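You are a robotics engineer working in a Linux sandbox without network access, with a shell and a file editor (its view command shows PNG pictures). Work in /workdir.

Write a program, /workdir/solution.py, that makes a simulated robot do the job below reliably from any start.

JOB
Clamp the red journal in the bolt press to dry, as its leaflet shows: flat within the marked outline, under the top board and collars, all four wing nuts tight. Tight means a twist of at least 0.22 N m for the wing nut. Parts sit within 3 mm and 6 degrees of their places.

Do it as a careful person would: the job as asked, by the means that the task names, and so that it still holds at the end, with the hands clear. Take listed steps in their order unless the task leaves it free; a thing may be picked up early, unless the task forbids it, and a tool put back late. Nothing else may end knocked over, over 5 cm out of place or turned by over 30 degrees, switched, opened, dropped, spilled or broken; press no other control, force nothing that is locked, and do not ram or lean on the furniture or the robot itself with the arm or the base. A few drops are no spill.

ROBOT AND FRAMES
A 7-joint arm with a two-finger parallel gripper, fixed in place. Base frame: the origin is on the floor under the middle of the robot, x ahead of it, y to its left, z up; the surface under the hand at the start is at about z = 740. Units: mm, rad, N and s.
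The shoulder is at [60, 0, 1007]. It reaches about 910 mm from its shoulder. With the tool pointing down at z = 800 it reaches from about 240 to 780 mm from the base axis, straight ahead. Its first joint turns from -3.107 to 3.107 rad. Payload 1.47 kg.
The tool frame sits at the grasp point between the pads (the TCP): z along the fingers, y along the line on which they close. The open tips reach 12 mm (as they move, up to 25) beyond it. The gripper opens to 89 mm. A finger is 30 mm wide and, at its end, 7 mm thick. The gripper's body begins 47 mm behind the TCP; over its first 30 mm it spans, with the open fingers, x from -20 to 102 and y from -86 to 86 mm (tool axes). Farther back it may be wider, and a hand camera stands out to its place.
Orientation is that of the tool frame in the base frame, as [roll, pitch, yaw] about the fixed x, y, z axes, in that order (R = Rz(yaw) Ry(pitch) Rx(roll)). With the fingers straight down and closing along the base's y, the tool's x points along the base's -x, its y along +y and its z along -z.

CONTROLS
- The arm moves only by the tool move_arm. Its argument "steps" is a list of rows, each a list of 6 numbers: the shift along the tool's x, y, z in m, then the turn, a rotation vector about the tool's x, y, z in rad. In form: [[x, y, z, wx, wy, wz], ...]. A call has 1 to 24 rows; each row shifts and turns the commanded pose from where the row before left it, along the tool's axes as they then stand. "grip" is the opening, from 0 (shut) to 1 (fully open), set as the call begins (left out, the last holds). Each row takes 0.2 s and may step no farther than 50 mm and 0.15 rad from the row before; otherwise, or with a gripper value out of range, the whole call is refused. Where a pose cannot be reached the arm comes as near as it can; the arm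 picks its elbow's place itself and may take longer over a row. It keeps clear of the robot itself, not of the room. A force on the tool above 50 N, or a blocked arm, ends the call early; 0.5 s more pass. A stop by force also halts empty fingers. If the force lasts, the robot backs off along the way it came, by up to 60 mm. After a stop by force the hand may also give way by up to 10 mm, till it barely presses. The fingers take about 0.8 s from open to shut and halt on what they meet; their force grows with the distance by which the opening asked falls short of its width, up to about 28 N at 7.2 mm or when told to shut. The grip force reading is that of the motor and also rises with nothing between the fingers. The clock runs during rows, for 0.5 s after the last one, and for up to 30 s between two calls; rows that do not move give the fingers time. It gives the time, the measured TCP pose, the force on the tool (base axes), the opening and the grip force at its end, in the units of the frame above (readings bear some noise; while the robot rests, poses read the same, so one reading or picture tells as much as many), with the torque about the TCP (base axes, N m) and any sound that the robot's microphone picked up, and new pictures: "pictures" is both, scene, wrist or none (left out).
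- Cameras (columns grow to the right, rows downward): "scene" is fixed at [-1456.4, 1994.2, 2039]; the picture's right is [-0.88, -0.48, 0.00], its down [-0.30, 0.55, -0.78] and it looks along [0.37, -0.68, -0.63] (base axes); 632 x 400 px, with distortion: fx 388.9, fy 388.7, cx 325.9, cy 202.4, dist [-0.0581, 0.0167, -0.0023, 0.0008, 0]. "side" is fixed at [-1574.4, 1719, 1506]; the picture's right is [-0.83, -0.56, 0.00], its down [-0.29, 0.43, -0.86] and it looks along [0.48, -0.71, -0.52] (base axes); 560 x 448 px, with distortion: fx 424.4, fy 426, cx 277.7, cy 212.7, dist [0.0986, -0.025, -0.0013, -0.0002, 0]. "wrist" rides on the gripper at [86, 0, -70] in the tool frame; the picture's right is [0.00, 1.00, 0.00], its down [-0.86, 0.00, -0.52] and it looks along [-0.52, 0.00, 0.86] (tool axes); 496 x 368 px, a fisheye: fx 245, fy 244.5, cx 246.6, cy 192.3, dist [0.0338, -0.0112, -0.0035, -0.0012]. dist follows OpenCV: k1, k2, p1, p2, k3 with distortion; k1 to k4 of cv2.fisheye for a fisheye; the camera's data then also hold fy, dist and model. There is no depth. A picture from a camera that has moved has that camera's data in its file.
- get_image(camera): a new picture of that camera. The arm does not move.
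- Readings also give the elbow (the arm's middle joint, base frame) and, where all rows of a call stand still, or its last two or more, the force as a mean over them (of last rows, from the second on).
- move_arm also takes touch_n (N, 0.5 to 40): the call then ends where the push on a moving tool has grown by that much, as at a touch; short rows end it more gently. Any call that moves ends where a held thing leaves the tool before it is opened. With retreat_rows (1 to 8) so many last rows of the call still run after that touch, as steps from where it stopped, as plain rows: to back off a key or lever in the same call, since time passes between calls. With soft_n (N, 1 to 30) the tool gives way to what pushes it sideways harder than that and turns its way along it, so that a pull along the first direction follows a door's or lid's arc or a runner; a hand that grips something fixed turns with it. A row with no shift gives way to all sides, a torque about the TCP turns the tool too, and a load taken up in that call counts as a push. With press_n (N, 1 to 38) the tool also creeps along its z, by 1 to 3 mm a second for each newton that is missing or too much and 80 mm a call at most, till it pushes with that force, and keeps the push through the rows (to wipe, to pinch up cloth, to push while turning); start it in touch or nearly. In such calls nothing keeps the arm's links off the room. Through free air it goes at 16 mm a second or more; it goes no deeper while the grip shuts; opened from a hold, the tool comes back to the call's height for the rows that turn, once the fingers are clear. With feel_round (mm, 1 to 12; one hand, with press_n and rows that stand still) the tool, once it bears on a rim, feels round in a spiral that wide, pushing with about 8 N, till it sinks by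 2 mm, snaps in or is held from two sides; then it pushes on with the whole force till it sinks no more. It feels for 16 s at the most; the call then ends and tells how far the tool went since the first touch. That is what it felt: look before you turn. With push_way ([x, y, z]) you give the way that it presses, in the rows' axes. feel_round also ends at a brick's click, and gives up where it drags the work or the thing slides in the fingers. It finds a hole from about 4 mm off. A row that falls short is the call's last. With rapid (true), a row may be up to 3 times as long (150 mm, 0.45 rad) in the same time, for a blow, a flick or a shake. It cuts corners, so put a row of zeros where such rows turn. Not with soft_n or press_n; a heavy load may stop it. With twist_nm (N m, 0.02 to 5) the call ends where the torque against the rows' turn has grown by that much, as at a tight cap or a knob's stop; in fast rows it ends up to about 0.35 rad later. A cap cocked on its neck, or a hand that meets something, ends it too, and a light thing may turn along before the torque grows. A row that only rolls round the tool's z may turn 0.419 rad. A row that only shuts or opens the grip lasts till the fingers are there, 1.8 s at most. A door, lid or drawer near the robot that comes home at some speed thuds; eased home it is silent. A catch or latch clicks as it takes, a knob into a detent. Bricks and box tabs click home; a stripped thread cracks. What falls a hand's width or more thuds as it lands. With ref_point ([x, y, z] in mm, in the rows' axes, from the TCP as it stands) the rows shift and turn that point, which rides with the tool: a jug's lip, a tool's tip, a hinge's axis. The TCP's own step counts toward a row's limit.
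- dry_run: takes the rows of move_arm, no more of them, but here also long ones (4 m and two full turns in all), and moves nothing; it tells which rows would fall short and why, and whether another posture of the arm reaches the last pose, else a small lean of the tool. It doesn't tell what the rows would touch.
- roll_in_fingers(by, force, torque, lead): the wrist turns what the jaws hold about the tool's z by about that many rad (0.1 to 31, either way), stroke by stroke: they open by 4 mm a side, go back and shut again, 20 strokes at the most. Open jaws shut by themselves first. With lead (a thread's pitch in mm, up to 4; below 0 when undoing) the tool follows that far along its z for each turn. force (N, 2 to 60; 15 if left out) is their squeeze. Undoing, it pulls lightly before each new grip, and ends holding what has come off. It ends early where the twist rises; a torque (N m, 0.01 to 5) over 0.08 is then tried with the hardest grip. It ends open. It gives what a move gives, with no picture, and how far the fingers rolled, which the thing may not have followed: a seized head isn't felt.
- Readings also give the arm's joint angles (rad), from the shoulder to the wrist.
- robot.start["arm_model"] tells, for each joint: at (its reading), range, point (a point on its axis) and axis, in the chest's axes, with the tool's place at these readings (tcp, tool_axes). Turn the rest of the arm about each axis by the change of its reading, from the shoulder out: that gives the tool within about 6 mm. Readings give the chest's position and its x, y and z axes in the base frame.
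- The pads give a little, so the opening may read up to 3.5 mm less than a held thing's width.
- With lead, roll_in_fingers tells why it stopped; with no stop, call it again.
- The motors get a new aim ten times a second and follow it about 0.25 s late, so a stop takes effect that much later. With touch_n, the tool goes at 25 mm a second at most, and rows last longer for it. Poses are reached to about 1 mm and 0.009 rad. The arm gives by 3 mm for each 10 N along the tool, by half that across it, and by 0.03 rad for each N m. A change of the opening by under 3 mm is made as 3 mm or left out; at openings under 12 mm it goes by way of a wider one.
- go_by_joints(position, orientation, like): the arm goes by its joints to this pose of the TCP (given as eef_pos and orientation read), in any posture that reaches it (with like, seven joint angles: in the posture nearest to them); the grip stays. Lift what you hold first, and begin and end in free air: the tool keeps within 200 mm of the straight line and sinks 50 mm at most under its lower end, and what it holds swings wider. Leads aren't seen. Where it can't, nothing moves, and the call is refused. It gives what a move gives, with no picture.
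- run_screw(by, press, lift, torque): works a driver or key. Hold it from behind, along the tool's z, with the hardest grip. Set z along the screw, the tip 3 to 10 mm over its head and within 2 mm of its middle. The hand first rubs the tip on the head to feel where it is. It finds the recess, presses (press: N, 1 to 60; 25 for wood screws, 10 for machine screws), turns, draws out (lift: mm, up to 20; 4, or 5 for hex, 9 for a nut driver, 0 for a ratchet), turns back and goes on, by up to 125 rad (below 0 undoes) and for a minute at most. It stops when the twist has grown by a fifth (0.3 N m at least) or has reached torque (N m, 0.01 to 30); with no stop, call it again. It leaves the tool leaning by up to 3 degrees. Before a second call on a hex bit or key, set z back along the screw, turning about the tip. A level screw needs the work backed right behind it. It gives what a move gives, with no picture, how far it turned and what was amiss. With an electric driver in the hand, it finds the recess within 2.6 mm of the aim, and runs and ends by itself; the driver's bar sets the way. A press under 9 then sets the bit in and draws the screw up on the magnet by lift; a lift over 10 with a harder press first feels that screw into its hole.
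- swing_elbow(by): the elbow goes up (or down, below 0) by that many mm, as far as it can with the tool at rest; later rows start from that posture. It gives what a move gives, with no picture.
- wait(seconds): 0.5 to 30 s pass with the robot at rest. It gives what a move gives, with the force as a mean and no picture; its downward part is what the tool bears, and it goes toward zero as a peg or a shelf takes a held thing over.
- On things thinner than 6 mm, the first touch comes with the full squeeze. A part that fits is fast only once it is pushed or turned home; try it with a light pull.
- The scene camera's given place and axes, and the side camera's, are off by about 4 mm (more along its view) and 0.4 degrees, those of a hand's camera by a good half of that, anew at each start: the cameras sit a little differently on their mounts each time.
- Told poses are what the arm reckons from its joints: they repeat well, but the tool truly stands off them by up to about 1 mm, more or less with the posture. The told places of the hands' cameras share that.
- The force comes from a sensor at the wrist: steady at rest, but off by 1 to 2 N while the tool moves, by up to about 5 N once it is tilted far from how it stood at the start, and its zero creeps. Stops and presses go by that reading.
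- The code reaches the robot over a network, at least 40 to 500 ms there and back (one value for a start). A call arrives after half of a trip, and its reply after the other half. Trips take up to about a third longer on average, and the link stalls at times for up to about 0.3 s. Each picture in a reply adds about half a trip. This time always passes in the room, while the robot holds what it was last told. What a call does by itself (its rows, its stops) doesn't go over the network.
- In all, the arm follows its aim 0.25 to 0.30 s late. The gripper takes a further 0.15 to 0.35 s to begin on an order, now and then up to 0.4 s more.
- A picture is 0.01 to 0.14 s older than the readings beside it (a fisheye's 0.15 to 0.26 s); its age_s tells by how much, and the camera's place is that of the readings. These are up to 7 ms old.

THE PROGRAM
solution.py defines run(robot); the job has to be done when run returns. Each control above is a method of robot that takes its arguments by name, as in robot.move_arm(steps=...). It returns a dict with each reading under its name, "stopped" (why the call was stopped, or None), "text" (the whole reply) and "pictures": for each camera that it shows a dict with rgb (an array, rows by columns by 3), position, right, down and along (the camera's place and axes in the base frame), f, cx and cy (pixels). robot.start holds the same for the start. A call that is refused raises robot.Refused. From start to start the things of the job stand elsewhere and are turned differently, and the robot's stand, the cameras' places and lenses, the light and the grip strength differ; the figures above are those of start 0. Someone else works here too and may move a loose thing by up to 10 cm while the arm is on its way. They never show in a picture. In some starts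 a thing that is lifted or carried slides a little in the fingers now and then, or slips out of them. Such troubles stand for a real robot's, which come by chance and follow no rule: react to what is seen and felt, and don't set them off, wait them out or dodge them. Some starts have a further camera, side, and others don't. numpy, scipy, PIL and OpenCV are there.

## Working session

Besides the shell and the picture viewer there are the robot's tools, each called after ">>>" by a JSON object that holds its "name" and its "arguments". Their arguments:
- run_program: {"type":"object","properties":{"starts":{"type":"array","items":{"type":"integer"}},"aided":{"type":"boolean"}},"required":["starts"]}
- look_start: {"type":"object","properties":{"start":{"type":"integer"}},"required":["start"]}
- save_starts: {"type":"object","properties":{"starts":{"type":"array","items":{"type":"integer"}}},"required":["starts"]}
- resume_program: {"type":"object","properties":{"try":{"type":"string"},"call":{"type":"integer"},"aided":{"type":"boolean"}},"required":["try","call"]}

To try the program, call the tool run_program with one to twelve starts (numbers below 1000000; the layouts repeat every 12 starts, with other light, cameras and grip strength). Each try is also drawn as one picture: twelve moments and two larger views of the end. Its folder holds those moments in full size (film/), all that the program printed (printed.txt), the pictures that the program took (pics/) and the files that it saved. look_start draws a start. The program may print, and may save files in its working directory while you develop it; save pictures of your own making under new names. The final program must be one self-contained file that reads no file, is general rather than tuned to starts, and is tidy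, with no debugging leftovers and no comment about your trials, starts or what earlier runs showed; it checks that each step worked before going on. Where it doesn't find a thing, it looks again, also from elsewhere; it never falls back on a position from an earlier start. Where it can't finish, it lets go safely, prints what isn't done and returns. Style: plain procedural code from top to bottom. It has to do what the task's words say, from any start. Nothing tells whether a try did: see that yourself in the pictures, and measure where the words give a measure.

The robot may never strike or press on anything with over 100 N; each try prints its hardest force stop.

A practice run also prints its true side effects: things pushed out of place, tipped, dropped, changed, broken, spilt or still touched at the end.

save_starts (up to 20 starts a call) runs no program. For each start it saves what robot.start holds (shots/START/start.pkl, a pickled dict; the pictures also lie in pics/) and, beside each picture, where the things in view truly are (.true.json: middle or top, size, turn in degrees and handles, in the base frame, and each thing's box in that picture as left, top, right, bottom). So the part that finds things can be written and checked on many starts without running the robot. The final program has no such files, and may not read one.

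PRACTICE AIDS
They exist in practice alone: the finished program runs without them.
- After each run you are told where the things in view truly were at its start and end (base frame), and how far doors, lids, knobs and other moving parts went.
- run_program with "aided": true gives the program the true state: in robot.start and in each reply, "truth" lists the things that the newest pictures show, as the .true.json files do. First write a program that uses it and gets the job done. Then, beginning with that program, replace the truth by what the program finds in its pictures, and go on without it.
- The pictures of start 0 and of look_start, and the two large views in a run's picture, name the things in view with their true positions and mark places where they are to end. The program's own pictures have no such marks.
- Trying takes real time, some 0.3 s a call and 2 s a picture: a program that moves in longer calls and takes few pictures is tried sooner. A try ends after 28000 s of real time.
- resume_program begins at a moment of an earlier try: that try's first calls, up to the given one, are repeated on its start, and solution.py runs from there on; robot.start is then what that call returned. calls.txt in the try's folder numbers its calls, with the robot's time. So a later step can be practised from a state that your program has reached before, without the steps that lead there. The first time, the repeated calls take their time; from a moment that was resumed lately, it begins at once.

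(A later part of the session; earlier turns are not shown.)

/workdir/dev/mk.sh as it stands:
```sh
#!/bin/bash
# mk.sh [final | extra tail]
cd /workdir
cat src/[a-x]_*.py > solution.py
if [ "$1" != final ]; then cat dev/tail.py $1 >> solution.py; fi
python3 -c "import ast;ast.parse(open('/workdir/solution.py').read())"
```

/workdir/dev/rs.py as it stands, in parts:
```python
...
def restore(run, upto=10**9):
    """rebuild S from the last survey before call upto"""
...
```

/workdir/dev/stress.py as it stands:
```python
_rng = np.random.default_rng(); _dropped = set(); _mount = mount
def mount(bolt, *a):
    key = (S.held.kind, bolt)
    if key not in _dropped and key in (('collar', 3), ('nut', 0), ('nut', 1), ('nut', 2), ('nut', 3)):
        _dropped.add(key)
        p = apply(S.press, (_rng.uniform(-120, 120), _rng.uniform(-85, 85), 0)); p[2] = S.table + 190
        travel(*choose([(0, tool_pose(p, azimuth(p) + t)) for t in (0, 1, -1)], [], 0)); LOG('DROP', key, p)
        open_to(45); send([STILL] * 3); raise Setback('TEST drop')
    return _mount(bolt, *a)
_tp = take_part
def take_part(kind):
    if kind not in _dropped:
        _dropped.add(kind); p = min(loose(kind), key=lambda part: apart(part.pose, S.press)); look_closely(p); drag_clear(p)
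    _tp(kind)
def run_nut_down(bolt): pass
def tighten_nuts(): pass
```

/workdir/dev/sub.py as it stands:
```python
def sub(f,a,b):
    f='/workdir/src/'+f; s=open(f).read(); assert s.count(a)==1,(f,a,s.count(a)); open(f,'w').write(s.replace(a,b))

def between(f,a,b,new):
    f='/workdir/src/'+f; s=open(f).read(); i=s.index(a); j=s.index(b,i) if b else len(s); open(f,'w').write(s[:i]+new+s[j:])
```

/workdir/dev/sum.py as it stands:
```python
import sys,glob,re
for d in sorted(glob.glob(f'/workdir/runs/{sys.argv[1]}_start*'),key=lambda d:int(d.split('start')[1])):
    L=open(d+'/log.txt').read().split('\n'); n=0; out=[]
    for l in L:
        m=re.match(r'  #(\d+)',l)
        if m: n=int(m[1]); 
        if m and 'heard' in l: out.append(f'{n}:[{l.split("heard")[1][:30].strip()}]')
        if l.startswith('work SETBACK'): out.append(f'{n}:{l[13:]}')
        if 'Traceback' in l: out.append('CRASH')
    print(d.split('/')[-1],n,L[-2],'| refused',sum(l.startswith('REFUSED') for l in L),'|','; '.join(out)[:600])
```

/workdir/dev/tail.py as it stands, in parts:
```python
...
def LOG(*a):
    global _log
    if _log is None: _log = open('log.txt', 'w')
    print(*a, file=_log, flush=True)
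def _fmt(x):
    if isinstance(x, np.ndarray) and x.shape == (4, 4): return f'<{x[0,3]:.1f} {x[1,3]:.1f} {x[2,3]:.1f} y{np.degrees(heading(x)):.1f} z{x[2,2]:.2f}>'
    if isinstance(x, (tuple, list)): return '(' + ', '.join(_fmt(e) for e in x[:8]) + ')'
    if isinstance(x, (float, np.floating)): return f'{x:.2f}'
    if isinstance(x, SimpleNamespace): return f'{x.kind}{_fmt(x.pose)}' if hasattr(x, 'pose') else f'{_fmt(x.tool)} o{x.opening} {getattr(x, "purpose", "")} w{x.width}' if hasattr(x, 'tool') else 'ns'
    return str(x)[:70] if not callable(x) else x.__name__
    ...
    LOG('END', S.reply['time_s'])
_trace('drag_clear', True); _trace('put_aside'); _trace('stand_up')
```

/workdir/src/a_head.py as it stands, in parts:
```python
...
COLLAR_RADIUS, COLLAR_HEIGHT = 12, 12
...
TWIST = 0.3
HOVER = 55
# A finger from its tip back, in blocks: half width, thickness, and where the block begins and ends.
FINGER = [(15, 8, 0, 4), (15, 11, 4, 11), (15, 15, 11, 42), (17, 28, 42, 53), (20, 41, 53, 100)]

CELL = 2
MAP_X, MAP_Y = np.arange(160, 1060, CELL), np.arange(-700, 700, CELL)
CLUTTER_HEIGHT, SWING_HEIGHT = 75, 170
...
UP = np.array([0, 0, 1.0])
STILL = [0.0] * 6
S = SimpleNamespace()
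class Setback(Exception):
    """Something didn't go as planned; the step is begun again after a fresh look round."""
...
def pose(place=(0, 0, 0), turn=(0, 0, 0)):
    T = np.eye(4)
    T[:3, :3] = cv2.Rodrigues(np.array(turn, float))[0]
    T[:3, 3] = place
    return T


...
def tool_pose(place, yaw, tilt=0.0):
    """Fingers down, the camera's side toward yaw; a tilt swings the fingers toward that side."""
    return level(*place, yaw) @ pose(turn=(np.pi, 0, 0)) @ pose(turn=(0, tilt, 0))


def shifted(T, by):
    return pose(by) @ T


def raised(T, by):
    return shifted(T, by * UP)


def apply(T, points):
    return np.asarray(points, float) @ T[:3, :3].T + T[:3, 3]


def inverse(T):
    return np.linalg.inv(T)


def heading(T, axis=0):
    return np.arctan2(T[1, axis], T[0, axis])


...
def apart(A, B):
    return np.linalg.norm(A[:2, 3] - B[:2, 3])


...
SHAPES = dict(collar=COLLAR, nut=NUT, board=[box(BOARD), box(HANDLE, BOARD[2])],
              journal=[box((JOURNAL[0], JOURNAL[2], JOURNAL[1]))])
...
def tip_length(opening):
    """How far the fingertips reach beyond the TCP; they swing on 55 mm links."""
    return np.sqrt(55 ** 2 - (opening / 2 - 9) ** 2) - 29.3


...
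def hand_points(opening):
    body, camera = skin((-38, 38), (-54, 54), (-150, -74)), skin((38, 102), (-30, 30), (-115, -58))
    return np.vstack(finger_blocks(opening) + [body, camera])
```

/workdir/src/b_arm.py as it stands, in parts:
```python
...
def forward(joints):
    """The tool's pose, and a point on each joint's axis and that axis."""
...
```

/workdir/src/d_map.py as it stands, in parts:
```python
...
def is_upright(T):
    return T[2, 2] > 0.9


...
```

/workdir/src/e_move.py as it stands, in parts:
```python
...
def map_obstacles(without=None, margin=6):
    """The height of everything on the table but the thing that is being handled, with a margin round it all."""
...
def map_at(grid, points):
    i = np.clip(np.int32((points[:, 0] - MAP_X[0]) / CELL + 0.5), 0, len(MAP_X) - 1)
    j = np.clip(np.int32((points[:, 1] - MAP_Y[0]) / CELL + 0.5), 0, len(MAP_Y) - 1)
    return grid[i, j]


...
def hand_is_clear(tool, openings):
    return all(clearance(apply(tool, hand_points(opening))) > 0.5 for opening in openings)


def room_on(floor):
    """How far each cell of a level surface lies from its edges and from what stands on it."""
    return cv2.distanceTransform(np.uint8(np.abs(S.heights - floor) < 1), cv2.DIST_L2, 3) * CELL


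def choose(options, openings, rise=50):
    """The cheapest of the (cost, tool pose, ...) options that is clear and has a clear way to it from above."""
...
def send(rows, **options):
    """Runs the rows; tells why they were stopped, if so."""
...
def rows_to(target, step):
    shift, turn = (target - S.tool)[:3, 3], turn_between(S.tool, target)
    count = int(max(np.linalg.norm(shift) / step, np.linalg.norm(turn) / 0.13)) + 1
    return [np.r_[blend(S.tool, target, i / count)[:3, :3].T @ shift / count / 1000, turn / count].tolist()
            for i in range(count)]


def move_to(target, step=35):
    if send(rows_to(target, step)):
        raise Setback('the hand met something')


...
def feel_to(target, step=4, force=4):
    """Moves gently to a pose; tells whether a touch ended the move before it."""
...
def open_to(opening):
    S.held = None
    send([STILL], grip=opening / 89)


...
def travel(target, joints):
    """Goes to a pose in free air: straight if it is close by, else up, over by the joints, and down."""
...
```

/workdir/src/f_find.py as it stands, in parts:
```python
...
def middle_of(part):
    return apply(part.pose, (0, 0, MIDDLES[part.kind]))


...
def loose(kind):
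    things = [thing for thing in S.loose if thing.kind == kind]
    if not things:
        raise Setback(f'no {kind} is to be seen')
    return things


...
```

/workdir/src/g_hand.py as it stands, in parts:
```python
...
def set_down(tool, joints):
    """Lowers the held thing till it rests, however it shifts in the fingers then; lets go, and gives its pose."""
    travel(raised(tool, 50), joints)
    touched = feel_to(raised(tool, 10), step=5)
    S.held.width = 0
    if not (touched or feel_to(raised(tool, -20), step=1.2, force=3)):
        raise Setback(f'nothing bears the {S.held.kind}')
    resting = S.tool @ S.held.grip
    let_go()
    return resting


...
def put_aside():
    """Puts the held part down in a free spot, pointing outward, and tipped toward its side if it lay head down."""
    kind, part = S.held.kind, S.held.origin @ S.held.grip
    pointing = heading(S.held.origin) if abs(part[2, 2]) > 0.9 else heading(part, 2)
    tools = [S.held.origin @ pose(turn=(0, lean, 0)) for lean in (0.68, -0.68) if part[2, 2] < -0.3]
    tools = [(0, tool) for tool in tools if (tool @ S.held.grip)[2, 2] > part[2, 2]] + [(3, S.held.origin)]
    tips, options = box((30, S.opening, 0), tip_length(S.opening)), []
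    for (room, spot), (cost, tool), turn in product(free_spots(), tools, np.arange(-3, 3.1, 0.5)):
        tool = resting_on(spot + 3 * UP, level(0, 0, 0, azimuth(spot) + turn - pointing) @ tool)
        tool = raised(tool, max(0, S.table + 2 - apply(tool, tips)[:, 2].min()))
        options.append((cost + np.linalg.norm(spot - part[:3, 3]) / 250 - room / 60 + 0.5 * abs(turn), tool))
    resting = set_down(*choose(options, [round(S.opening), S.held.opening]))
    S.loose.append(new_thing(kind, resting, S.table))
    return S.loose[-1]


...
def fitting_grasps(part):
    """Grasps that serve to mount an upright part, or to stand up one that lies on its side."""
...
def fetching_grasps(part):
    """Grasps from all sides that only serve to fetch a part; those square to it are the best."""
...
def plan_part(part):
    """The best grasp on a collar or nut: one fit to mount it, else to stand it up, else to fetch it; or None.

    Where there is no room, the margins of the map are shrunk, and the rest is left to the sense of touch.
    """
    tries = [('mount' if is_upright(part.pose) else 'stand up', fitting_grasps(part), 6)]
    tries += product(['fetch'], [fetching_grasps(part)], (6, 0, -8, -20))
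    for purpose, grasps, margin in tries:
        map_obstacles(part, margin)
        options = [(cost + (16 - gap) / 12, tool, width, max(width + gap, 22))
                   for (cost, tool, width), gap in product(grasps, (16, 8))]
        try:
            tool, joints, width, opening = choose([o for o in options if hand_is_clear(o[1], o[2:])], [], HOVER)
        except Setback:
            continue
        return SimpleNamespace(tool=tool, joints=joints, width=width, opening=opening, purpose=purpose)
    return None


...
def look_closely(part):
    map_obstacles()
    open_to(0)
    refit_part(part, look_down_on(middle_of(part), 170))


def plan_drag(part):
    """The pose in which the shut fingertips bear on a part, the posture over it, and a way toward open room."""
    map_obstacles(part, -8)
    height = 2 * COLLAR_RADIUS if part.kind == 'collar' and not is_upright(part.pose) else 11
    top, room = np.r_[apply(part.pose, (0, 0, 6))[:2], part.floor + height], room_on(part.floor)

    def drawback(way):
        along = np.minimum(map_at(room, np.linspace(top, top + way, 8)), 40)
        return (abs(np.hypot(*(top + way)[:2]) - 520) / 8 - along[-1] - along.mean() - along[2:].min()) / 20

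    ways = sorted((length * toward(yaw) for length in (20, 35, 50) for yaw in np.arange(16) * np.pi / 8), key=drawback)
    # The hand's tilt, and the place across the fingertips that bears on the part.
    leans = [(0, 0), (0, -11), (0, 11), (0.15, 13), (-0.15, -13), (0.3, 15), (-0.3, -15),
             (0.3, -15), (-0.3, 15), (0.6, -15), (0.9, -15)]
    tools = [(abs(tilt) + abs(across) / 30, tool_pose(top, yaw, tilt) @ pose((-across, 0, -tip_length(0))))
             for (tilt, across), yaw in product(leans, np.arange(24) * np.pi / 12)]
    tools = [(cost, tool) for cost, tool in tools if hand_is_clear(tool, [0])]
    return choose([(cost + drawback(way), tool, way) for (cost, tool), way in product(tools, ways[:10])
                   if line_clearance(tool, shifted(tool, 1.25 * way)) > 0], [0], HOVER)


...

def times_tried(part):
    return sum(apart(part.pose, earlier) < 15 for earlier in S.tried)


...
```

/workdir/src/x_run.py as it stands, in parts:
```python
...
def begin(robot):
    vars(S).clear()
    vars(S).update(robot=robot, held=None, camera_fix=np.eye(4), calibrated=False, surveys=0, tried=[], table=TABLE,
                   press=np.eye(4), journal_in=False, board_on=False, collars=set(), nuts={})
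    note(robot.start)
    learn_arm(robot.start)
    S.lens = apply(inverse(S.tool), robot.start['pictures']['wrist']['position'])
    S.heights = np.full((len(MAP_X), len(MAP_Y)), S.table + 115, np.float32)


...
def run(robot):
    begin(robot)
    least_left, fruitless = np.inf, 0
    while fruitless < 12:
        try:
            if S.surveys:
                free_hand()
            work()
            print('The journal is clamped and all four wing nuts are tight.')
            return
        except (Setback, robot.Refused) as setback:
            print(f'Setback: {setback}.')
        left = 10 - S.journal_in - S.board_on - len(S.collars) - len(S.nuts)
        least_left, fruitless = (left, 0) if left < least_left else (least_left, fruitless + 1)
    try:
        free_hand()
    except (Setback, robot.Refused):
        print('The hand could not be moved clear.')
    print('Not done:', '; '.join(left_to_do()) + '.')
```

```bash
cd /workdir && python3 - <<'E'
exec(open('/workdir/dev/sub.py').read())
between('g_hand.py','def plan_drag(part):','def times_tried(part):','''def ways_out(part, hub):
    """Ways along which a part may be slid toward open room, as (drawback, direction, length)."""
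    room, ways = room_on(part.floor), []
    for direction, length in product(map(toward, np.arange(16) * np.pi / 8), (20, 35, 50)):
        end = hub + length * direction
        along = np.minimum(map_at(room, np.linspace(hub, end, 8)), 40)
        if along[2:].min() > 0 and along[-1] > along[0] - 4:
            gain = along[-1] + along.mean() + along[2:].min()
            ways.append(((abs(np.hypot(*end[:2]) - 520) / 8 - gain) / 20, direction, length))
    return ways


def plan_slide(part, pushing):
    """The pose from which the shut fingertips push a part or drag it by its top, the posture over it, and the way."""
    map_obstacles(part, -8)
    height = 2 * COLLAR_RADIUS if part.kind == 'collar' and not is_upright(part.pose) else 11
    hub = np.r_[apply(part.pose, (0, 0, 6))[:2], part.floor + height]
    corners, ways, options = apply(part.pose, np.vstack(SHAPES[part.kind])), ways_out(part, hub), []
    for (tilt, across), yaw in product(SLIDING_LEANS, np.arange(16) * np.pi / 8):
        tool = tool_pose(hub, yaw, tilt) @ pose((-across, 0, -tip_length(0)))
        points = apply(tool, hand_points(0))
        sink = pushing * (points[:, 2].min() - part.floor - 2)
        tips = points[points[:, 2] - sink < corners[:, 2].max() + 5]
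        for drawback, direction, length in ways:
            run_up = pushing * ((tips @ direction).max() - (corners @ direction).min() + 3)
            start = shifted(tool, -run_up * direction - sink * UP)
            if all(hand_is_clear(shifted(start, share * length * direction), [0]) for share in (0, 0.25, 0.5, 0.75, 1)):
                options.append((drawback + abs(tilt) + abs(across) / 30 + S.chance.random(), start, length * direction))
    return choose(options, [], HOVER)


def slide_clear(part):
    """Brings a part toward open room; pushes and drags take turns."""
    S.pushing = not S.pushing
    tool, joints, way = plan_slide(part, S.pushing)
    map_obstacles()
    travel(raised(tool, HOVER), joints)
    if not feel_to(raised(tool, -7), step=2, force=3) or S.tool[2, 3] > tool[2, 3] + 17:
        raise Setback(f"the fingers didn't come down by the {part.kind}")
    if S.pushing and S.tool[2, 3] < tool[2, 3] + 2:
        move_to(raised(S.tool, 2.5))
        feel_to(shifted(S.tool, way), step=3, force=5)
    else:
        send(rows_to(shifted(S.tool, way), 3), press_n=4, push_way=(-S.tool[2, :3]).tolist())
    part.pose = shifted(part.pose, (S.tool - tool)[:3, 3] * (1, 1, 0))
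    move_to(raised(S.tool, HOVER))
    look_closely(part)


''')
import re
s=open('/workdir/src/g_hand.py').read().replace('drag_clear','slide_clear'); open('/workdir/src/g_hand.py','w').write(s)
sub('a_head.py','''CELL = 2
''','''# Ways to hold the shut fingertips against a part: the hand's tilt, and the place across the tips that meets the part.
SLIDING_LEANS = [(0, 0), (0, -11), (0, 11), (0.15, 13), (-0.15, -13), (0.3, 15), (-0.3, -15),
                 (0.3, -15), (-0.3, 15), (0.6, -15), (0.9, -15)]

CELL = 2
''')
sub('x_run.py','''press=np.eye(4), journal_in=False, board_on=False, collars=set(), nuts={})''','''press=np.eye(4), journal_in=False, board_on=False, collars=set(), nuts={},
                   pushing=False, chance=np.random.default_rng(0))''')
sub('x_run.py','fruitless < 12','fruitless < 20')
sub('g_hand.py','feel_to(raised(tool, -20), step=1.2, force=3)','feel_to(raised(tool, -40), step=1.2, force=3)')
sub('g_hand.py','''    tries = [('mount' if is_upright(part.pose) else 'stand up', fitting_grasps(part), 6)]
    tries += product(['fetch'], [fetching_grasps(part)], (6, 0, -8, -20))
''','''    tries = [*product(['mount' if is_upright(part.pose) else 'stand up'], [fitting_grasps(part)], (6, 0)),
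             *product(['fetch'], [fetching_grasps(part)], (6, 0, -8, -20))]
''')
sub('g_hand.py','''        options.append((cost + np.linalg.norm(spot - part[:3, 3]) / 250 - room / 60 + 0.5 * abs(turn), tool))
''','''        way = np.linalg.norm(spot - part[:3, 3])
        options.append((cost + way / 250 + 2 * (way < 70) - room / 60 + 0.5 * abs(turn), tool))
''')
E
sed -i 's/drag_clear/slide_clear/g' dev/tail.py dev/stress.py
cat > dev/t47.py <<'E'
exec(open('/workdir/dev/rs.py').read())
S.chance=np.random.default_rng(0)
for run,upto in (('026_start166',933),('026_start166',882),('026_start167',1101),('020_start126',1071),('020_start129',1139),('020_start128',827),('020_start131',992),('025_start155',775),('025_start149',640),('025_start151',480),('025_start146',550),('024_start138',350),('024_start133',450)):
    restore(run,upto)
    S.tool=forward(S.arm.home)[0]; S.joints=S.arm.home.copy(); S.held=None; S.opening=0
    print(run,upto)
    for p in S.loose:
        r=plan_part(p)
        if r and r.purpose!='fetch': continue
        print('  ',p.kind,p.pose[:3,3],'inpress',apply(inverse(S.press),middle_of(p)),'z%.2f'%p.pose[2,2], r and r.purpose)
        for pushing in (True,False):
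            t=time.process_time()
            try: tool,q,way=plan_slide(p,pushing); o=f'{tool[:3,3]} y{np.degrees(heading(tool)):.0f} z{tool[2,2]:.2f} way {way} inpress {way@S.press[:3,:3]}'
            except Setback as e: o=str(e)
            print('      ',pushing,o,'cpu %.1f'%(time.process_time()-t))
E
python3 dev/t47.py
```

```text
026_start166 933
   nut [644.35 -61.4  747.97] inpress [126.36  32.61 -25.56] z0.00 None
       True [695.22 -75.93 769.82] y45 z-0.96 way [-24.75  24.75   0.  ] inpress [ 5.59 34.55  0.  ] cpu 0.4
       False [658.65 -41.69 769.95] y68 z-0.96 way [46.19 19.13  0.  ] inpress [ 42.54 -26.27   0.  ] cpu 0.5
026_start166 882
   nut [645.01 -59.7  761.85] inpress [122.99  41.66 -21.7 ] z-1.00 None
       True [679.04 -63.03 769.82] y45 z-0.96 way [-24.75  24.75   0.  ] inpress [ 5.57 34.55  0.  ] cpu 0.4
       False [660.36 -44.36 769.95] y45 z-0.96 way [50.  0.  0.] inpress [ 29.28 -40.53   0.  ] cpu 0.5
026_start167 1101
   nut [ 455.22 -204.82  747.77] inpress [ 25.07 -84.73 -25.56] z0.00 None
       True [ 446.03 -233.03  769.62] y180 z-0.96 way [-13.39  32.34   0.  ] inpress [-32.37 -13.31   0.  ] cpu 0.5
       False [ 437.07 -199.02  773.08] y0 z-0.99 way [-35.   0.   0.] inpress [ -0.09 -35.     0.  ] cpu 0.7
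020_start126 1071
   nut [664.32  77.8  747.04] inpress [ 49.46 -83.3  -25.59] z0.00 None
       True [673.67  33.84 767.56] y23 z-0.99 way [ 0. 20.  0.] inpress [20.    0.43  0.  ] cpu 0.5
       False [674.93  77.27 772.38] y-0 z-0.99 way [50.  0.  0.] inpress [  1.08 -49.99   0.  ] cpu 0.5
020_start129 1139
   nut [644.28  39.41 747.87] inpress [118.41  95.9  -25.56] z0.00 None
       True [652.83  67.23 769.72] y22 z-0.96 way [  7.65 -18.48   0.  ] inpress [  3.99 -19.6    0.  ] cpu 0.6
       False [658.63  39.84 773.18] y23 z-0.99 way [ 46.19 -19.13   0.  ] inpress [ 41.69 -27.6    0.  ] cpu 0.7
020_start128 827
   nut [371.55  11.06 739.34] inpress [-49.17  79.6  -24.  ] z1.00 fetch
       True [383.25  53.45 769.62] y135 z-0.96 way [-35.36 -35.36   0.  ] inpress [-49.14   9.25   0.  ] cpu 0.7
       False [359.83  22.78 773.08] y135 z-0.99 way [-24.75  24.75   0.  ] inpress [ 6.47 34.4   0.  ] cpu 1.6
020_start131 992
   nut [ 619.62 -253.53  748.04] inpress [ 88.    87.04 -25.59] z0.00 fetch
       True [ 631.   -221.39  769.92] y-0 z-0.96 way [ 19.13 -46.19   0.  ] inpress [46.13 19.28  0.  ] cpu 0.5
       False [ 639.53 -251.04  773.38] y23 z-0.99 way [46.19 19.13  0.  ] inpress [-19.28  46.13   0.  ] cpu 0.6
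025_start155 775
   nut [ 464.19 -153.54  747.57] inpress [-18.87 -85.17 -25.56] z0.00 fetch
       True [ 438.85 -187.56  769.42] y-158 z-0.96 way [ 0. 50.  0.] inpress [-49.98  -1.37   0.  ] cpu 0.8
       False [ 442.32 -150.7   772.88] y0 z-0.99 way [-35.36 -35.36   0.  ] inpress [ 36.31 -34.38   0.  ] cpu 0.8
025_start149 640
   nut [883.17 139.63 748.47] inpress [-194.44  365.34  -25.56] z0.00 fetch
       True [831.05 113.5  771.11] y0 z-0.83 way [18.48  7.65  0.  ] inpress [-4.39 19.51  0.  ] cpu 2.3
       False [880.04 133.8  780.11] y0 z-0.83 way [-50.   0.   0.] inpress [ -8.53 -49.27   0.  ] cpu 1.9
025_start151 480
   collar [765.11 163.14 739.24] inpress [247.44 266.39 -28.  ] z1.00 fetch
       True [740.65 138.68 766.2 ] y23 z-1.00 way [14.14 14.14  0.  ] inpress [18.07  8.58  0.  ] cpu 3.0
       False [749.79 156.8  772.98] y23 z-0.99 way [-35.36 -35.36   0.  ] inpress [-45.17 -21.44   0.  ] cpu 13.9
   nut [835.26 101.32 747.64] inpress [287.72 175.98 -25.59] z0.00 fetch
       True [787.67  89.08 768.16] y23 z-0.99 way [20.  0.  0.] inpress [18.84 -6.71  0.  ] cpu 2.3
       False [814.09  87.12 769.65] y23 z-0.96 way [-50.   0.   0.] inpress [-47.1   16.78   0.  ] cpu 2.5
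025_start146 550
   nut [856.83  73.58 747.14] inpress [389.02 159.06 -25.59] z0.00 fetch
       True [812.1   69.45 769.02] y23 z-0.96 way [18.48 -7.65  0.  ] inpress [ 15.48 -12.67   0.  ] cpu 4.0
       False [855.    67.58 778.81] y0 z-0.83 way [-35.36  35.36   0.  ] inpress [-23.63  44.06   0.  ] cpu 4.4
   collar [ 782.3  -117.47  738.74] inpress [265.55   7.19 -28.  ] z1.00 fetch
       True [ 748.93 -103.65  765.7 ] y-67 z-1.00 way [18.48 -7.65  0.  ] inpress [ 15.48 -12.67   0.  ] cpu 2.4
       False [ 765.71 -117.47  772.48] y0 z-0.99 way [-46.19  19.13   0.  ] inpress [-38.7   31.66   0.  ] cpu 5.6
024_start138 350
   collar [271.21 -94.31 740.24] inpress [-132.15  297.27  -28.  ] z1.00 fetch
       True [ 309.38 -102.62  770.52] y-23 z-0.96 way [-20.   0.   0.] inpress [-0.67 19.99  0.  ] cpu 67.3
       False [292.91 -94.31 770.65] y-0 z-0.96 way [50.  0.  0.] inpress [  1.68 -49.97   0.  ] cpu 50.1
024_start133 450
   nut [486.24  72.48 753.01] inpress [-103.33 -100.66  -25.45] z-0.52 fetch
       True [499.48 120.47 766.2 ] y135 z-1.00 way [ -7.65 -18.48   0.  ] inpress [18.36 -7.93  0.  ] cpu 1.0
       False [483.39  81.63 775.2 ] y135 z-1.00 way [-24.75  24.75   0.  ] inpress [-25.11 -24.38   0.  ] cpu 1.6
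   collar [482.43  -8.19 751.24] inpress [ -20.95 -107.93  -22.  ] z0.00 fetch
       True [480.63  28.95 766.2 ] y-45 z-1.00 way [ -0. -20.   0.] inpress [20.  -0.3  0. ] cpu 0.9
       False [488.41  -7.71 788.2 ] y0 z-1.00 way [-13.39  32.34   0.  ] inpress [-32.53 -12.91   0.  ] cpu 1.0
```

```bash
cd /workdir && python3 - <<'E'
exec(open('/workdir/dev/sub.py').read())
between('g_hand.py','def ways_out(part, hub):','def times_tried(part):','''def ways_out(part, hub):
    """Ways along which a part may be slid toward open room and easy reach, as (drawback, direction, length)."""
    room, ways = room_on(part.floor), []
    for direction, length in product(map(toward, np.arange(16) * np.pi / 8), (20, 35, 50, 70)):
        end = hub + length * direction
        along = np.minimum(map_at(room, np.linspace(hub, end, 8)), 40)
        before, after = (abs(np.hypot(*place[:2]) - EASY_REACH) for place in (hub, end))
        if along[2:].min() > 0 and along[-1] > along[0] - 4 and after < max(before, 190):
            ways.append(((after / 8 - along[-1] - along.mean() - along[2:].min()) / 20, direction, length))
    return ways


def slides(part, pushing):
    """Options to push a part with the shut fingertips, or to drag it by its top, as (cost, first pose, way)."""
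    map_obstacles(part, -8)
    height = 2 * COLLAR_RADIUS if part.kind == 'collar' and not is_upright(part.pose) else 11
    hub = np.r_[apply(part.pose, (0, 0, 6))[:2], part.floor + height]
    corners, ways, options = apply(part.pose, np.vstack(SHAPES[part.kind])), ways_out(part, hub), []
    for (tilt, across), yaw in product(SLIDING_LEANS, np.arange(16) * np.pi / 8):
        tool = tool_pose(hub, yaw, tilt) @ pose((-across, 0, -tip_length(0)))
        if pushing:
            tool = raised(tool, part.floor + 2 - apply(tool, hand_points(0))[:, 2].min())
        tips = apply(tool, hand_points(0))
        tips = tips[tips[:, 2] < corners[:, 2].max() + 5]
        for drawback, direction, length in ways:
            run_up = (tips @ direction).max() - (corners @ direction).min() + 3 if pushing else 0
            start, way = shifted(tool, -run_up * direction), length * direction
            if all(hand_is_clear(shifted(start, share * way), [0]) for share in np.linspace(0, 1, 5)):
                options.append((drawback + abs(tilt) + abs(across) / 30 + S.chance.random(), start, way))
    return options


def slide_clear(part):
    """Brings a part toward open room; pushes and drags take turns, and no two tries are quite alike."""
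    options = [] if S.pushed else slides(part, pushing=True)
    S.pushed = bool(options)
    tool, joints, way = choose(options or slides(part, pushing=False), [], HOVER)
    map_obstacles()
    travel(raised(tool, HOVER), joints)
    if not feel_to(raised(tool, -7), step=2, force=3) or S.tool[2, 3] > tool[2, 3] + 17:
        raise Setback(f"the fingers didn't come down by the {part.kind}")
    if S.pushed and S.tool[2, 3] < tool[2, 3] + 2:
        move_to(raised(S.tool, 2.5))
        feel_to(shifted(S.tool, way), step=3, force=5)
    else:
        send(rows_to(shifted(S.tool, way), 3), press_n=4, push_way=(-S.tool[2, :3]).tolist())
    part.pose = shifted(part.pose, (S.tool - tool)[:3, 3] * (1, 1, 0))
    move_to(raised(S.tool, HOVER))
    look_closely(part)


''')
sub('x_run.py','pushing=False,','pushed=False,')
sub('a_head.py','HOVER = 55\n','HOVER = 55\nEASY_REACH = 520\n')
E
sed -i 's/tool,q,way=plan_slide(p,pushing)/tool,q,way=choose(slides(p,pushing),[],HOVER)/' dev/t47.py; python3 dev/t47.py | cut -c1-150
```

```text
026_start166 933
   nut [644.35 -61.4  747.97] inpress [126.36  32.61 -25.56] z0.00 None
       True [695.22 -75.93 769.82] y45 z-0.96 way [-24.75  24.75   0.  ] inpress [ 5.59 34.55  0.  ] cpu 0.4
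       False [665.69 -46.4  769.95] y45 z-0.96 way [46.19 19.13  0.  ] inpress [ 42.54 -26.27   0.  ] cpu 0.5
026_start166 882
   nut [645.01 -59.7  761.85] inpress [122.99  41.66 -21.7 ] z-1.00 None
       True [679.04 -63.03 769.82] y45 z-0.96 way [-24.75  24.75   0.  ] inpress [ 5.57 34.55  0.  ] cpu 0.5
       False [660.36 -44.36 769.95] y45 z-0.96 way [49.5 49.5  0. ] inpress [ 69.11 -11.14   0.  ] cpu 0.5
026_start167 1101
   nut [ 455.22 -204.82  747.77] inpress [ 25.07 -84.73 -25.56] z0.00 None
       True [ 446.03 -233.03  769.62] y180 z-0.96 way [-26.79  64.67   0.  ] inpress [-64.74 -26.61   0.  ] cpu 0.6
       False [ 437.07 -199.02  773.08] y0 z-0.99 way [-70.   0.   0.] inpress [ -0.19 -70.     0.  ] cpu 0.7
020_start126 1071
   nut [664.32  77.8  747.04] inpress [ 49.46 -83.3  -25.59] z0.00 None
       True [673.67 118.86 767.56] y-23 z-0.99 way [ -0. -50.   0.] inpress [-49.99  -1.08   0.  ] cpu 0.5
       False [674.93  77.27 772.38] y-0 z-0.99 way [ 46.19 -19.13   0.  ] inpress [-18.13 -46.6    0.  ] cpu 0.5
020_start129 1139
   nut [644.28  39.41 747.87] inpress [118.41  95.9  -25.56] z0.00 None
       True [658.81  59.93 766.4 ] y45 z-1.00 way [ -7.65 -18.48   0.  ] inpress [-11.04 -16.68   0.  ] cpu 0.8
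       False [655.04  45.22 773.18] y45 z-0.99 way [ 64.67 -26.79   0.  ] inpress [ 58.37 -38.64   0.  ] cpu 0.7
020_start128 827
   nut [371.55  11.06 739.34] inpress [-49.17  79.6  -24.  ] z1.00 fetch
       True [383.25  53.45 769.62] y135 z-0.96 way [-24.75 -24.75   0.  ] inpress [-34.4    6.47   0.  ] cpu 1.0
       False [359.83  22.78 773.08] y135 z-0.99 way [-26.79  64.67   0.  ] inpress [38.29 58.6   0.  ] cpu 1.2
020_start131 992
   nut [ 619.62 -253.53  748.04] inpress [ 88.    87.04 -25.59] z0.00 fetch
       True [ 644.27 -222.55  769.92] y22 z-0.96 way [ -0. -70.   0.] inpress [70.    0.23  0.  ] cpu 1.1
       False [ 639.53 -251.04  773.38] y23 z-0.99 way [49.5 49.5  0. ] inpress [-49.66  49.34   0.  ] cpu 0.5
025_start155 775
   nut [ 464.19 -153.54  747.57] inpress [-18.87 -85.17 -25.56] z0.00 fetch
       True [ 442.32 -181.64  768.06] y180 z-0.99 way [ 0. 50.  0.] inpress [-49.98  -1.37   0.  ] cpu 0.9
       False [ 442.32 -150.7   772.88] y0 z-0.99 way [-70.   0.   0.] inpress [  1.91 -69.97   0.  ] cpu 0.7
025_start149 640
   nut [883.17 139.63 748.47] inpress [-194.44  365.34  -25.56] z0.00 fetch
       True [880.17 162.87 771.11] y23 z-0.83 way [ -0. -20.   0.] inpress [19.71 -3.41  0.  ] cpu 1.0
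       False [880.04 133.8  780.11] y0 z-0.83 way [-50.   0.   0.] inpress [ -8.53 -49.27   0.  ] cpu 1.6
025_start151 480
   collar [765.11 163.14 739.24] inpress [247.44 266.39 -28.  ] z1.00 fetch
       True [778.13 128.45 768.16] y23 z-0.99 way [-35.36  35.36   0.  ] inpress [-21.44  45.17   0.  ] cpu 3.6
       False [749.79 156.8  772.98] y23 z-0.99 way [-35.   0.   0.] inpress [-32.97  11.74   0.  ] cpu 11.9
   nut [835.26 101.32 747.64] inpress [287.72 175.98 -25.59] z0.00 fetch
       True [866.82  95.43 770.31] y0 z-0.83 way [-70.   0.   0.] inpress [-65.94  23.49   0.  ] cpu 1.1
       False [812.43  95.43 769.65] y0 z-0.96 way [-70.   0.   0.] inpress [-65.94  23.49   0.  ] cpu 1.5
025_start146 550
   nut [856.83  73.58 747.14] inpress [389.02 159.06 -25.59] z0.00 fetch
       True [866.69  95.82 769.81] y0 z-0.83 way [ -7.65 -18.48   0.  ] inpress [-12.67 -15.48   0.  ] cpu 1.7
       False [855.    67.58 778.81] y0 z-0.83 way [-35.   0.   0.] inpress [-33.51  10.11   0.  ] cpu 3.8
   collar [ 782.3  -117.47  738.74] inpress [265.55   7.19 -28.  ] z1.00 fetch
       True [ 805.49 -127.08  769.02] y-23 z-0.96 way [-64.67  26.79   0.  ] inpress [-54.18  44.33   0.  ] cpu 1.4
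       False [ 766.97 -111.13  772.48] y-23 z-0.99 way [-49.5  49.5   0. ] inpress [-33.09  61.69   0.  ] cpu 1.8
024_start138 350
   collar [271.21 -94.31 740.24] inpress [-132.15  297.27  -28.  ] z1.00 fetch
       True [277.24 -56.46 770.52] y-0 z-0.96 way [ 26.79 -64.67   0.  ] inpress [-63.74 -28.94   0.  ] cpu 80.5
       False [ 291.26 -102.62  770.65] y-23 z-0.96 way [ 49.5 -49.5   0. ] inpress [-47.81 -51.13   0.  ] cpu 30.1
024_start133 450
   nut [486.24  72.48 753.01] inpress [-103.33 -100.66  -25.45] z-0.52 fetch
       True [508.87 116.58 766.2 ] y135 z-1.00 way [ -7.65 -18.48   0.  ] inpress [18.36 -7.93  0.  ] cpu 0.8
       False [483.39  81.63 775.2 ] y135 z-1.00 way [-26.79  64.67   0.  ] inpress [-65.06 -25.82   0.  ] cpu 2.2
   collar [482.43  -8.19 751.24] inpress [ -20.95 -107.93  -22.  ] z0.00 fetch
       True [477.41  22.74 766.2 ] y0 z-1.00 way [ -0. -50.   0.] inpress [49.99 -0.74  0.  ] cpu 0.9
       False [488.41  -7.71 788.2 ] y-23 z-1.00 way [ -7.65 -18.48   0.  ] inpress [18.36 -7.93  0.  ] cpu 1.4
```

```bash
cd /workdir && cat > dev/stress2.py <<'E'
_rng = np.random.default_rng(); _dropped = set(); _mount = mount; _force = [0]
def mount(bolt, *a):
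    key = (S.held.kind, bolt)
    if key not in _dropped and key in (('collar', 3), ('nut', 1), ('nut', 2), ('nut', 3)):
        _dropped.add(key); opts = []
        for _ in range(30):
            s = _rng.choice([-1, 1])
            p, yaw = ((_rng.uniform(-100, 100), s * 82, 0), np.pi / 2) if _rng.random() < 0.6 else ((s * 126, _rng.uniform(-60, 60), 0), 0)
            p = apply(S.press, p); p[2] = S.table + 85
            opts += [(_rng.random() * 3, tool_pose(p, heading(S.press) + yaw + t)) for t in (0, np.pi, np.pi / 2, -np.pi / 2)]
        tool, q = choose(opts, [24, 36], 70); travel(raised(tool, 70), q); feel_to(tool); LOG('DROP', key, tool[:3, 3])
        open_to(S.opening + 12); send([STILL] * 3); _force[0] = 1; raise Setback('TEST drop')
    return _mount(bolt, *a)
_tp = take_part
def take_part(kind):
    if _force[0]:
        _force[0] = 0; S.pushed = False; p = min(loose(kind), key=lambda part: apart(part.pose, S.press)); look_closely(p); LOG('FORCED', _fmt(p)); slide_clear(p)
    _tp(kind)
def run_nut_down(bolt): pass
def tighten_nuts(): pass
E
dev/mk.sh dev/stress2.py
```

```text
(no output)
```

>>> {"name": "run_program", "arguments": {"starts": [168,170,171,173,176,178], "aided": true}}

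```text
start 168: the program ran to its end; ended at 1398 s after 801 calls; force stops 0; side effects: none; picture: runs/027_start168/film.png
truly, at the start (base frame, mm): bolt press middle [549.0, -85.0, 790.0], turned 12.0 degrees; red journal middle [565.0, 76.0, 801.0], turned 176.0 degrees; top board middle [549.0, -314.0, 762.0], turned -152.0 degrees; black collar middle [380.0, -33.0, 746.0], turned -26.0 degrees; black collar middle [365.0, 69.0, 746.0], turned 100.0 degrees; black collar middle [767.0, 137.0, 746.0], turned 74.0 degrees; wing nut middle [531.0, 172.0, 748.0], turned -68.0 degrees; wing nut middle [700.0, 114.0, 748.0], turned -154.0 degrees; wing nut middle [691.0, 226.0, 748.0], turned -135.0 degrees
truly, at the end (base frame, mm): bolt press middle [549.0, -85.0, 790.0], turned 12.0 degrees; red journal middle [548.0, -84.0, 786.0], turned -168.0 degrees; top board middle [550.0, -84.0, 820.0], turned 12.0 degrees; black collar middle [631.0, -18.0, 820.0], turned -17.0 degrees; black collar middle [651.0, -112.0, 820.0], turned 93.0 degrees; black collar middle [467.0, -150.0, 820.0], turned 47.0 degrees; black collar middle [448.0, -57.0, 820.0], turned 170.0 degrees; wing nut middle [631.0, -19.0, 844.0], turned -92.0 degrees; wing nut middle [466.0, -151.0, 844.0], turned -110.0 degrees; wing nut middle [447.0, -57.0, 844.0], turned -98.0 degrees; wing nut middle [650.0, -113.0, 844.0], turned 79.0 degrees; book rest middle [565.0, 76.0, 760.0], turned -94.0 degrees; press leaflet middle [882.0, -106.0, 873.0], turned -90.0 degrees
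Setback: no clear way to reach it.
Setback: the fingers didn't close on the nut.
Setback: no clear way to reach it.
Setback: the nut slipped in the fingers.
Setback: no clear way to reach it.
Setback: the nut slipped in the fingers.
Setback: no clear way to reach it.
The journal is clamped and all four wing nuts are tight.

start 170: the program ran to its end; ended at 1555 s after 948 calls; force stops 0; side effects: none; picture: runs/027_start170/film.png
truly, at the start (base frame, mm): bolt press middle [531.0, -202.0, 790.0], turned 16.0 degrees; red journal middle [547.0, 2.0, 801.0], turned -177.0 degrees; top board middle [633.0, -430.0, 762.0], turned 170.0 degrees; black collar middle [700.0, 98.0, 746.0], turned 106.0 degrees; black collar middle [780.0, -119.0, 746.0], turned -74.0 degrees; black collar middle [723.0, -166.0, 746.0], turned 90.0 degrees; black collar middle [760.0, 34.0, 746.0], turned 161.0 degrees; wing nut middle [354.0, 43.0, 748.0], turned -156.0 degrees; wing nut middle [612.0, 141.0, 751.0], turned 38.0 degrees; wing nut middle [855.0, 63.0, 748.0], turned -2.0 degrees; wing nut middle [671.0, 11.0, 748.0], turned 90.0 degrees; book rest middle [547.0, 2.0, 760.0], turned -87.0 degrees
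truly, at the end (base frame, mm): bolt press middle [531.0, -202.0, 790.0], turned 17.0 degrees; red journal middle [531.0, -201.0, 786.0], turned -163.0 degrees; top board middle [530.0, -201.0, 820.0], turned -164.0 degrees; black collar middle [427.0, -183.0, 820.0], turned -136.0 degrees; black collar middle [455.0, -274.0, 820.0], turned -81.0 degrees; black collar middle [608.0, -129.0, 820.0], turned 88.0 degrees; black collar middle [635.0, -221.0, 820.0], turned 136.0 degrees; wing nut middle [454.0, -275.0, 844.0], turned -125.0 degrees; wing nut middle [634.0, -221.0, 844.0], turned -112.0 degrees; wing nut middle [427.0, -183.0, 844.0], turned 63.0 degrees; wing nut middle [607.0, -129.0, 844.0], turned 77.0 degrees; book rest middle [547.0, 2.0, 760.0], turned -87.0 degrees; press leaflet middle [927.0, -194.0, 873.0], turned -88.0 degrees
Setback: the top board has shifted too far in the fingers.
Setback: the fingers didn't close on the collar.
Setback: no clear way to reach it.
Setback: the arm met something.
Setback: the nut slipped in the fingers.
Setback: no clear way to reach it.
Setback: no clear way to reach it.
Setback: no clear way to reach it.
Setback: the nut slipped in the fingers.
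Setback: the nut slipped in the fingers.
The journal is clamped and all four wing nuts are tight.

start 171: the program ran to its end; ended at 1141 s after 702 calls; force stops 0; side effects: none; picture: runs/027_start171/film.png
truly, at the start (base frame, mm): bolt press middle [539.0, -162.0, 790.0], turned -173.0 degrees; red journal middle [528.0, 35.0, 801.0], turned 157.0 degrees; top board middle [530.0, -391.0, 762.0], turned -146.0 degrees; black collar middle [363.0, -99.0, 746.0], turned -9.0 degrees; black collar middle [377.0, 17.0, 746.0], turned 144.0 degrees; black collar middle [706.0, -53.0, 746.0], turned -149.0 degrees; black collar middle [704.0, -110.0, 746.0], turned -123.0 degrees; wing nut middle [635.0, -51.0, 748.0], turned -176.0 degrees; book rest middle [528.0, 35.0, 760.0], turned -113.0 degrees
truly, at the end (base frame, mm): bolt press middle [539.0, -161.0, 790.0], turned -173.0 degrees; red journal middle [539.0, -161.0, 786.0], turned -173.0 degrees; top board middle [540.0, -161.0, 820.0], turned 7.0 degrees; black collar middle [452.0, -220.0, 820.0], turned -60.0 degrees; black collar middle [440.0, -125.0, 820.0], turned -127.0 degrees; black collar middle [638.0, -196.0, 820.0], turned -163.0 degrees; black collar middle [627.0, -102.0, 820.0], turned 173.0 degrees; wing nut middle [452.0, -220.0, 844.0], turned -119.0 degrees; wing nut middle [626.0, -102.0, 844.0], turned 79.0 degrees; wing nut middle [440.0, -125.0, 844.0], turned -108.0 degrees; wing nut middle [638.0, -197.0, 844.0], turned -109.0 degrees; book rest middle [528.0, 35.0, 760.0], turned -113.0 degrees; press leaflet middle [863.0, -127.0, 873.0], turned -91.0 degrees
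Setback: no clear way to reach it.
Setback: no clear way to reach it.
Setback: no clear way to reach it.
Setback: no clear way to reach it.
The journal is clamped and all four wing nuts are tight.

start 173: the program ran to its end; ended at 1346 s after 813 calls; force stops 0; side effects: none; picture: runs/027_start173/film.png
truly, at the start (base frame, mm): bolt press middle [554.0, -127.0, 790.0], turned 100.0 degrees; red journal middle [615.0, 55.0, 801.0], turned 180.0 degrees; top board middle [591.0, -388.0, 762.0], turned 13.0 degrees; black collar middle [723.0, -146.0, 746.0], turned -101.0 degrees; black collar middle [408.0, -29.0, 746.0], turned 166.0 degrees; wing nut middle [603.0, 129.0, 748.0], turned -78.0 degrees; wing nut middle [515.0, 153.0, 748.0], turned -52.0 degrees
truly, at the end (base frame, mm): bolt press middle [553.0, -126.0, 790.0], turned 101.0 degrees; red journal middle [554.0, -125.0, 786.0], turned 101.0 degrees; top board middle [553.0, -127.0, 820.0], turned 101.0 degrees; black collar middle [618.0, -210.0, 820.0], turned -87.0 degrees; black collar middle [488.0, -43.0, 820.0], turned 88.0 degrees; black collar middle [584.0, -25.0, 820.0], turned -5.0 degrees; black collar middle [524.0, -227.0, 820.0], turned -107.0 degrees; wing nut middle [583.0, -25.0, 844.0], turned 87.0 degrees; wing nut middle [617.0, -210.0, 844.0], turned -110.0 degrees; wing nut middle [489.0, -42.0, 844.0], turned 85.0 degrees; wing nut middle [523.0, -227.0, 844.0], turned -116.0 degrees; book rest middle [615.0, 55.0, 760.0], turned -90.0 degrees; press leaflet middle [893.0, -138.0, 873.0], turned -81.0 degrees; brass rule middle [645.0, -530.0, 756.0], turned 0.0 degrees
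Setback: the fingers didn't close on the collar.
Setback: no clear way to reach it.
Setback: no clear way to reach it.
Setback: no clear way to reach it.
Setback: no clear way to reach it.
The journal is clamped and all four wing nuts are tight.

start 176: the program ran to its end; ended at 1389 s after 747 calls; force stops 0; side effects: none; picture: runs/027_start176/film.png
truly, at the start (base frame, mm): bolt press middle [464.0, 5.0, 790.0], turned 56.0 degrees; red journal middle [602.0, 208.0, 801.0], turned 155.0 degrees; top board middle [459.0, -228.0, 762.0], turned -170.0 degrees; black collar middle [581.0, 322.0, 746.0], turned 46.0 degrees; black collar middle [715.0, 321.0, 746.0], turned 37.0 degrees; black collar middle [666.0, 327.0, 746.0], turned -82.0 degrees; black collar middle [675.0, 16.0, 746.0], turned 26.0 degrees; wing nut middle [335.0, 282.0, 748.0], turned -55.0 degrees; wing nut middle [710.0, 65.0, 748.0], turned -164.0 degrees; wing nut middle [410.0, 270.0, 748.0], turned 40.0 degrees; wing nut middle [423.0, 200.0, 748.0], turned 68.0 degrees; book rest middle [602.0, 208.0, 760.0], turned -115.0 degrees
truly, at the end (base frame, mm): bolt press middle [464.0, 5.0, 790.0], turned 55.0 degrees; red journal middle [464.0, 6.0, 786.0], turned 54.0 degrees; top board middle [464.0, 6.0, 820.0], turned -125.0 degrees; black collar middle [450.0, -99.0, 820.0], turned 22.0 degrees; black collar middle [371.0, -45.0, 820.0], turned -162.0 degrees; black collar middle [557.0, 55.0, 820.0], turned -85.0 degrees; black collar middle [479.0, 110.0, 820.0], turned 58.0 degrees; wing nut middle [370.0, -44.0, 844.0], turned 82.0 degrees; wing nut middle [449.0, -99.0, 844.0], turned 75.0 degrees; wing nut middle [557.0, 55.0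, 844.0], turned 96.0 degrees; wing nut middle [478.0, 110.0, 844.0], turned 104.0 degrees; book rest middle [602.0, 208.0, 760.0], turned -115.0 degrees; press leaflet middle [848.0, 28.0, 873.0], turned -91.0 degrees
Setback: the fingers didn't close on the collar.
Setback: no clear way to reach it.
Setback: no clear way to reach it.
Setback: no clear way to reach it.
Setback: no clear way to reach it.
The journal is clamped and all four wing nuts are tight.

start 178: the program ran to its end; ended at 1165 s after 711 calls; force stops 0; side effects: none; picture: runs/027_start178/film.png
truly, at the start (base frame, mm): bolt press middle [609.0, -184.0, 790.0], turned -126.0 degrees; red journal middle [590.0, 15.0, 801.0], turned -176.0 degrees; top board middle [676.0, -425.0, 762.0], turned -166.0 degrees; black collar middle [407.0, -49.0, 746.0], turned 125.0 degrees; black collar middle [600.0, 119.0, 746.0], turned 25.0 degrees; black collar middle [773.0, -79.0, 746.0], turned 167.0 degrees; black collar middle [536.0, 95.0, 746.0], turned -129.0 degrees; wing nut middle [461.0, 177.0, 748.0], turned -62.0 degrees; wing nut middle [667.0, 115.0, 748.0], turned -69.0 degrees; wing nut middle [757.0, 70.0, 748.0], turned 85.0 degrees; book rest middle [590.0, 15.0, 760.0], turned -86.0 degrees; yellow painting t-shirt middle [716.0, 340.0, 775.0], its own corners (two of the hem, then the upper outer ends) [[796.0, 336.0, 742.0], [721.0, 317.0, 741.0], [699.0, 439.0, 741.0], [777.0, 267.0, 743.0]], the middle of its top edge [624.0, 393.0, 742.0], 17% lying open
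truly, at the end (base frame, mm): bolt press middle [609.0, -184.0, 790.0], turned -126.0 degrees; red journal middle [608.0, -183.0, 786.0], turned 55.0 degrees; top board middle [608.0, -183.0, 820.0], turned -126.0 degrees; black collar middle [594.0, -288.0, 820.0], turned 125.0 degrees; black collar middle [515.0, -231.0, 820.0], turned 143.0 degrees; black collar middle [624.0, -80.0, 820.0], turned 153.0 degrees; black collar middle [702.0, -135.0, 820.0], turned -132.0 degrees; wing nut middle [515.0, -232.0, 844.0], turned -117.0 degrees; wing nut middle [703.0, -135.0, 844.0], turned -101.0 degrees; wing nut middle [625.0, -79.0, 844.0], turned -98.0 degrees; wing nut middle [593.0, -288.0, 844.0], turned -119.0 degrees; book rest middle [590.0, 15.0, 760.0], turned -86.0 degrees; press leaflet middle [932.0, -170.0, 873.0], turned -90.0 degrees
Setback: no clear way to reach it.
Setback: no clear way to reach it.
Setback: no clear way to reach it.
Setback: no clear way to reach it.
The journal is clamped and all four wing nuts are tight.
```

```bash
cd /workdir && python3 dev/sum.py 027 | cut -c1-420; grep -c DROP runs/027*/log.txt
```

```text
027_start168 801 END 1397.3 | refused 1 | 190:no clear way to reach it; 285:the fingers didn't close on the nut; 423:no clear way to reach it; 475:[: thud]; 475:the nut slipped in the fingers; 577:no clear way to reach it; 677:the nut slipped in the fingers; 735:no clear way to reach it
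027_start170 948 END 1554.6 | refused 2 | 100:the top board has shifted too far in the fingers; 219:the fingers didn't close on the collar; 325:no clear way to reach it; 329:[: thud]; 492:[: thud]; 492:the nut slipped in the fingers; 577:no clear way to reach it; 649:no clear way to reach it; 774:no clear way to reach it; 824:the nut slipped in the fingers; 860:the nut slipped in the fingers
027_start171 702 END 1141.2 | refused 5 | 212:no clear way to reach it; 421:no clear way to reach it; 527:no clear way to reach it; 644:no clear way to reach it
027_start173 813 END 1345.6 | refused 3 | 206:the fingers didn't close on the collar; 267:no clear way to reach it; 470:no clear way to reach it; 593:no clear way to reach it; 752:no clear way to reach it
027_start176 747 END 1389.1 | refused 2 | 234:the fingers didn't close on the collar; 273:no clear way to reach it; 453:no clear way to reach it; 587:no clear way to reach it; 684:no clear way to reach it
027_start178 711 END 1164.7 | refused 9 | 226:no clear way to reach it; 381:no clear way to reach it; 501:no clear way to reach it; 647:no clear way to reach it
runs/027_start168/log.txt:0
runs/027_start170/log.txt:0
runs/027_start171/log.txt:0
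runs/027_start173/log.txt:0
runs/027_start176/log.txt:0
runs/027_start178/log.txt:0
```

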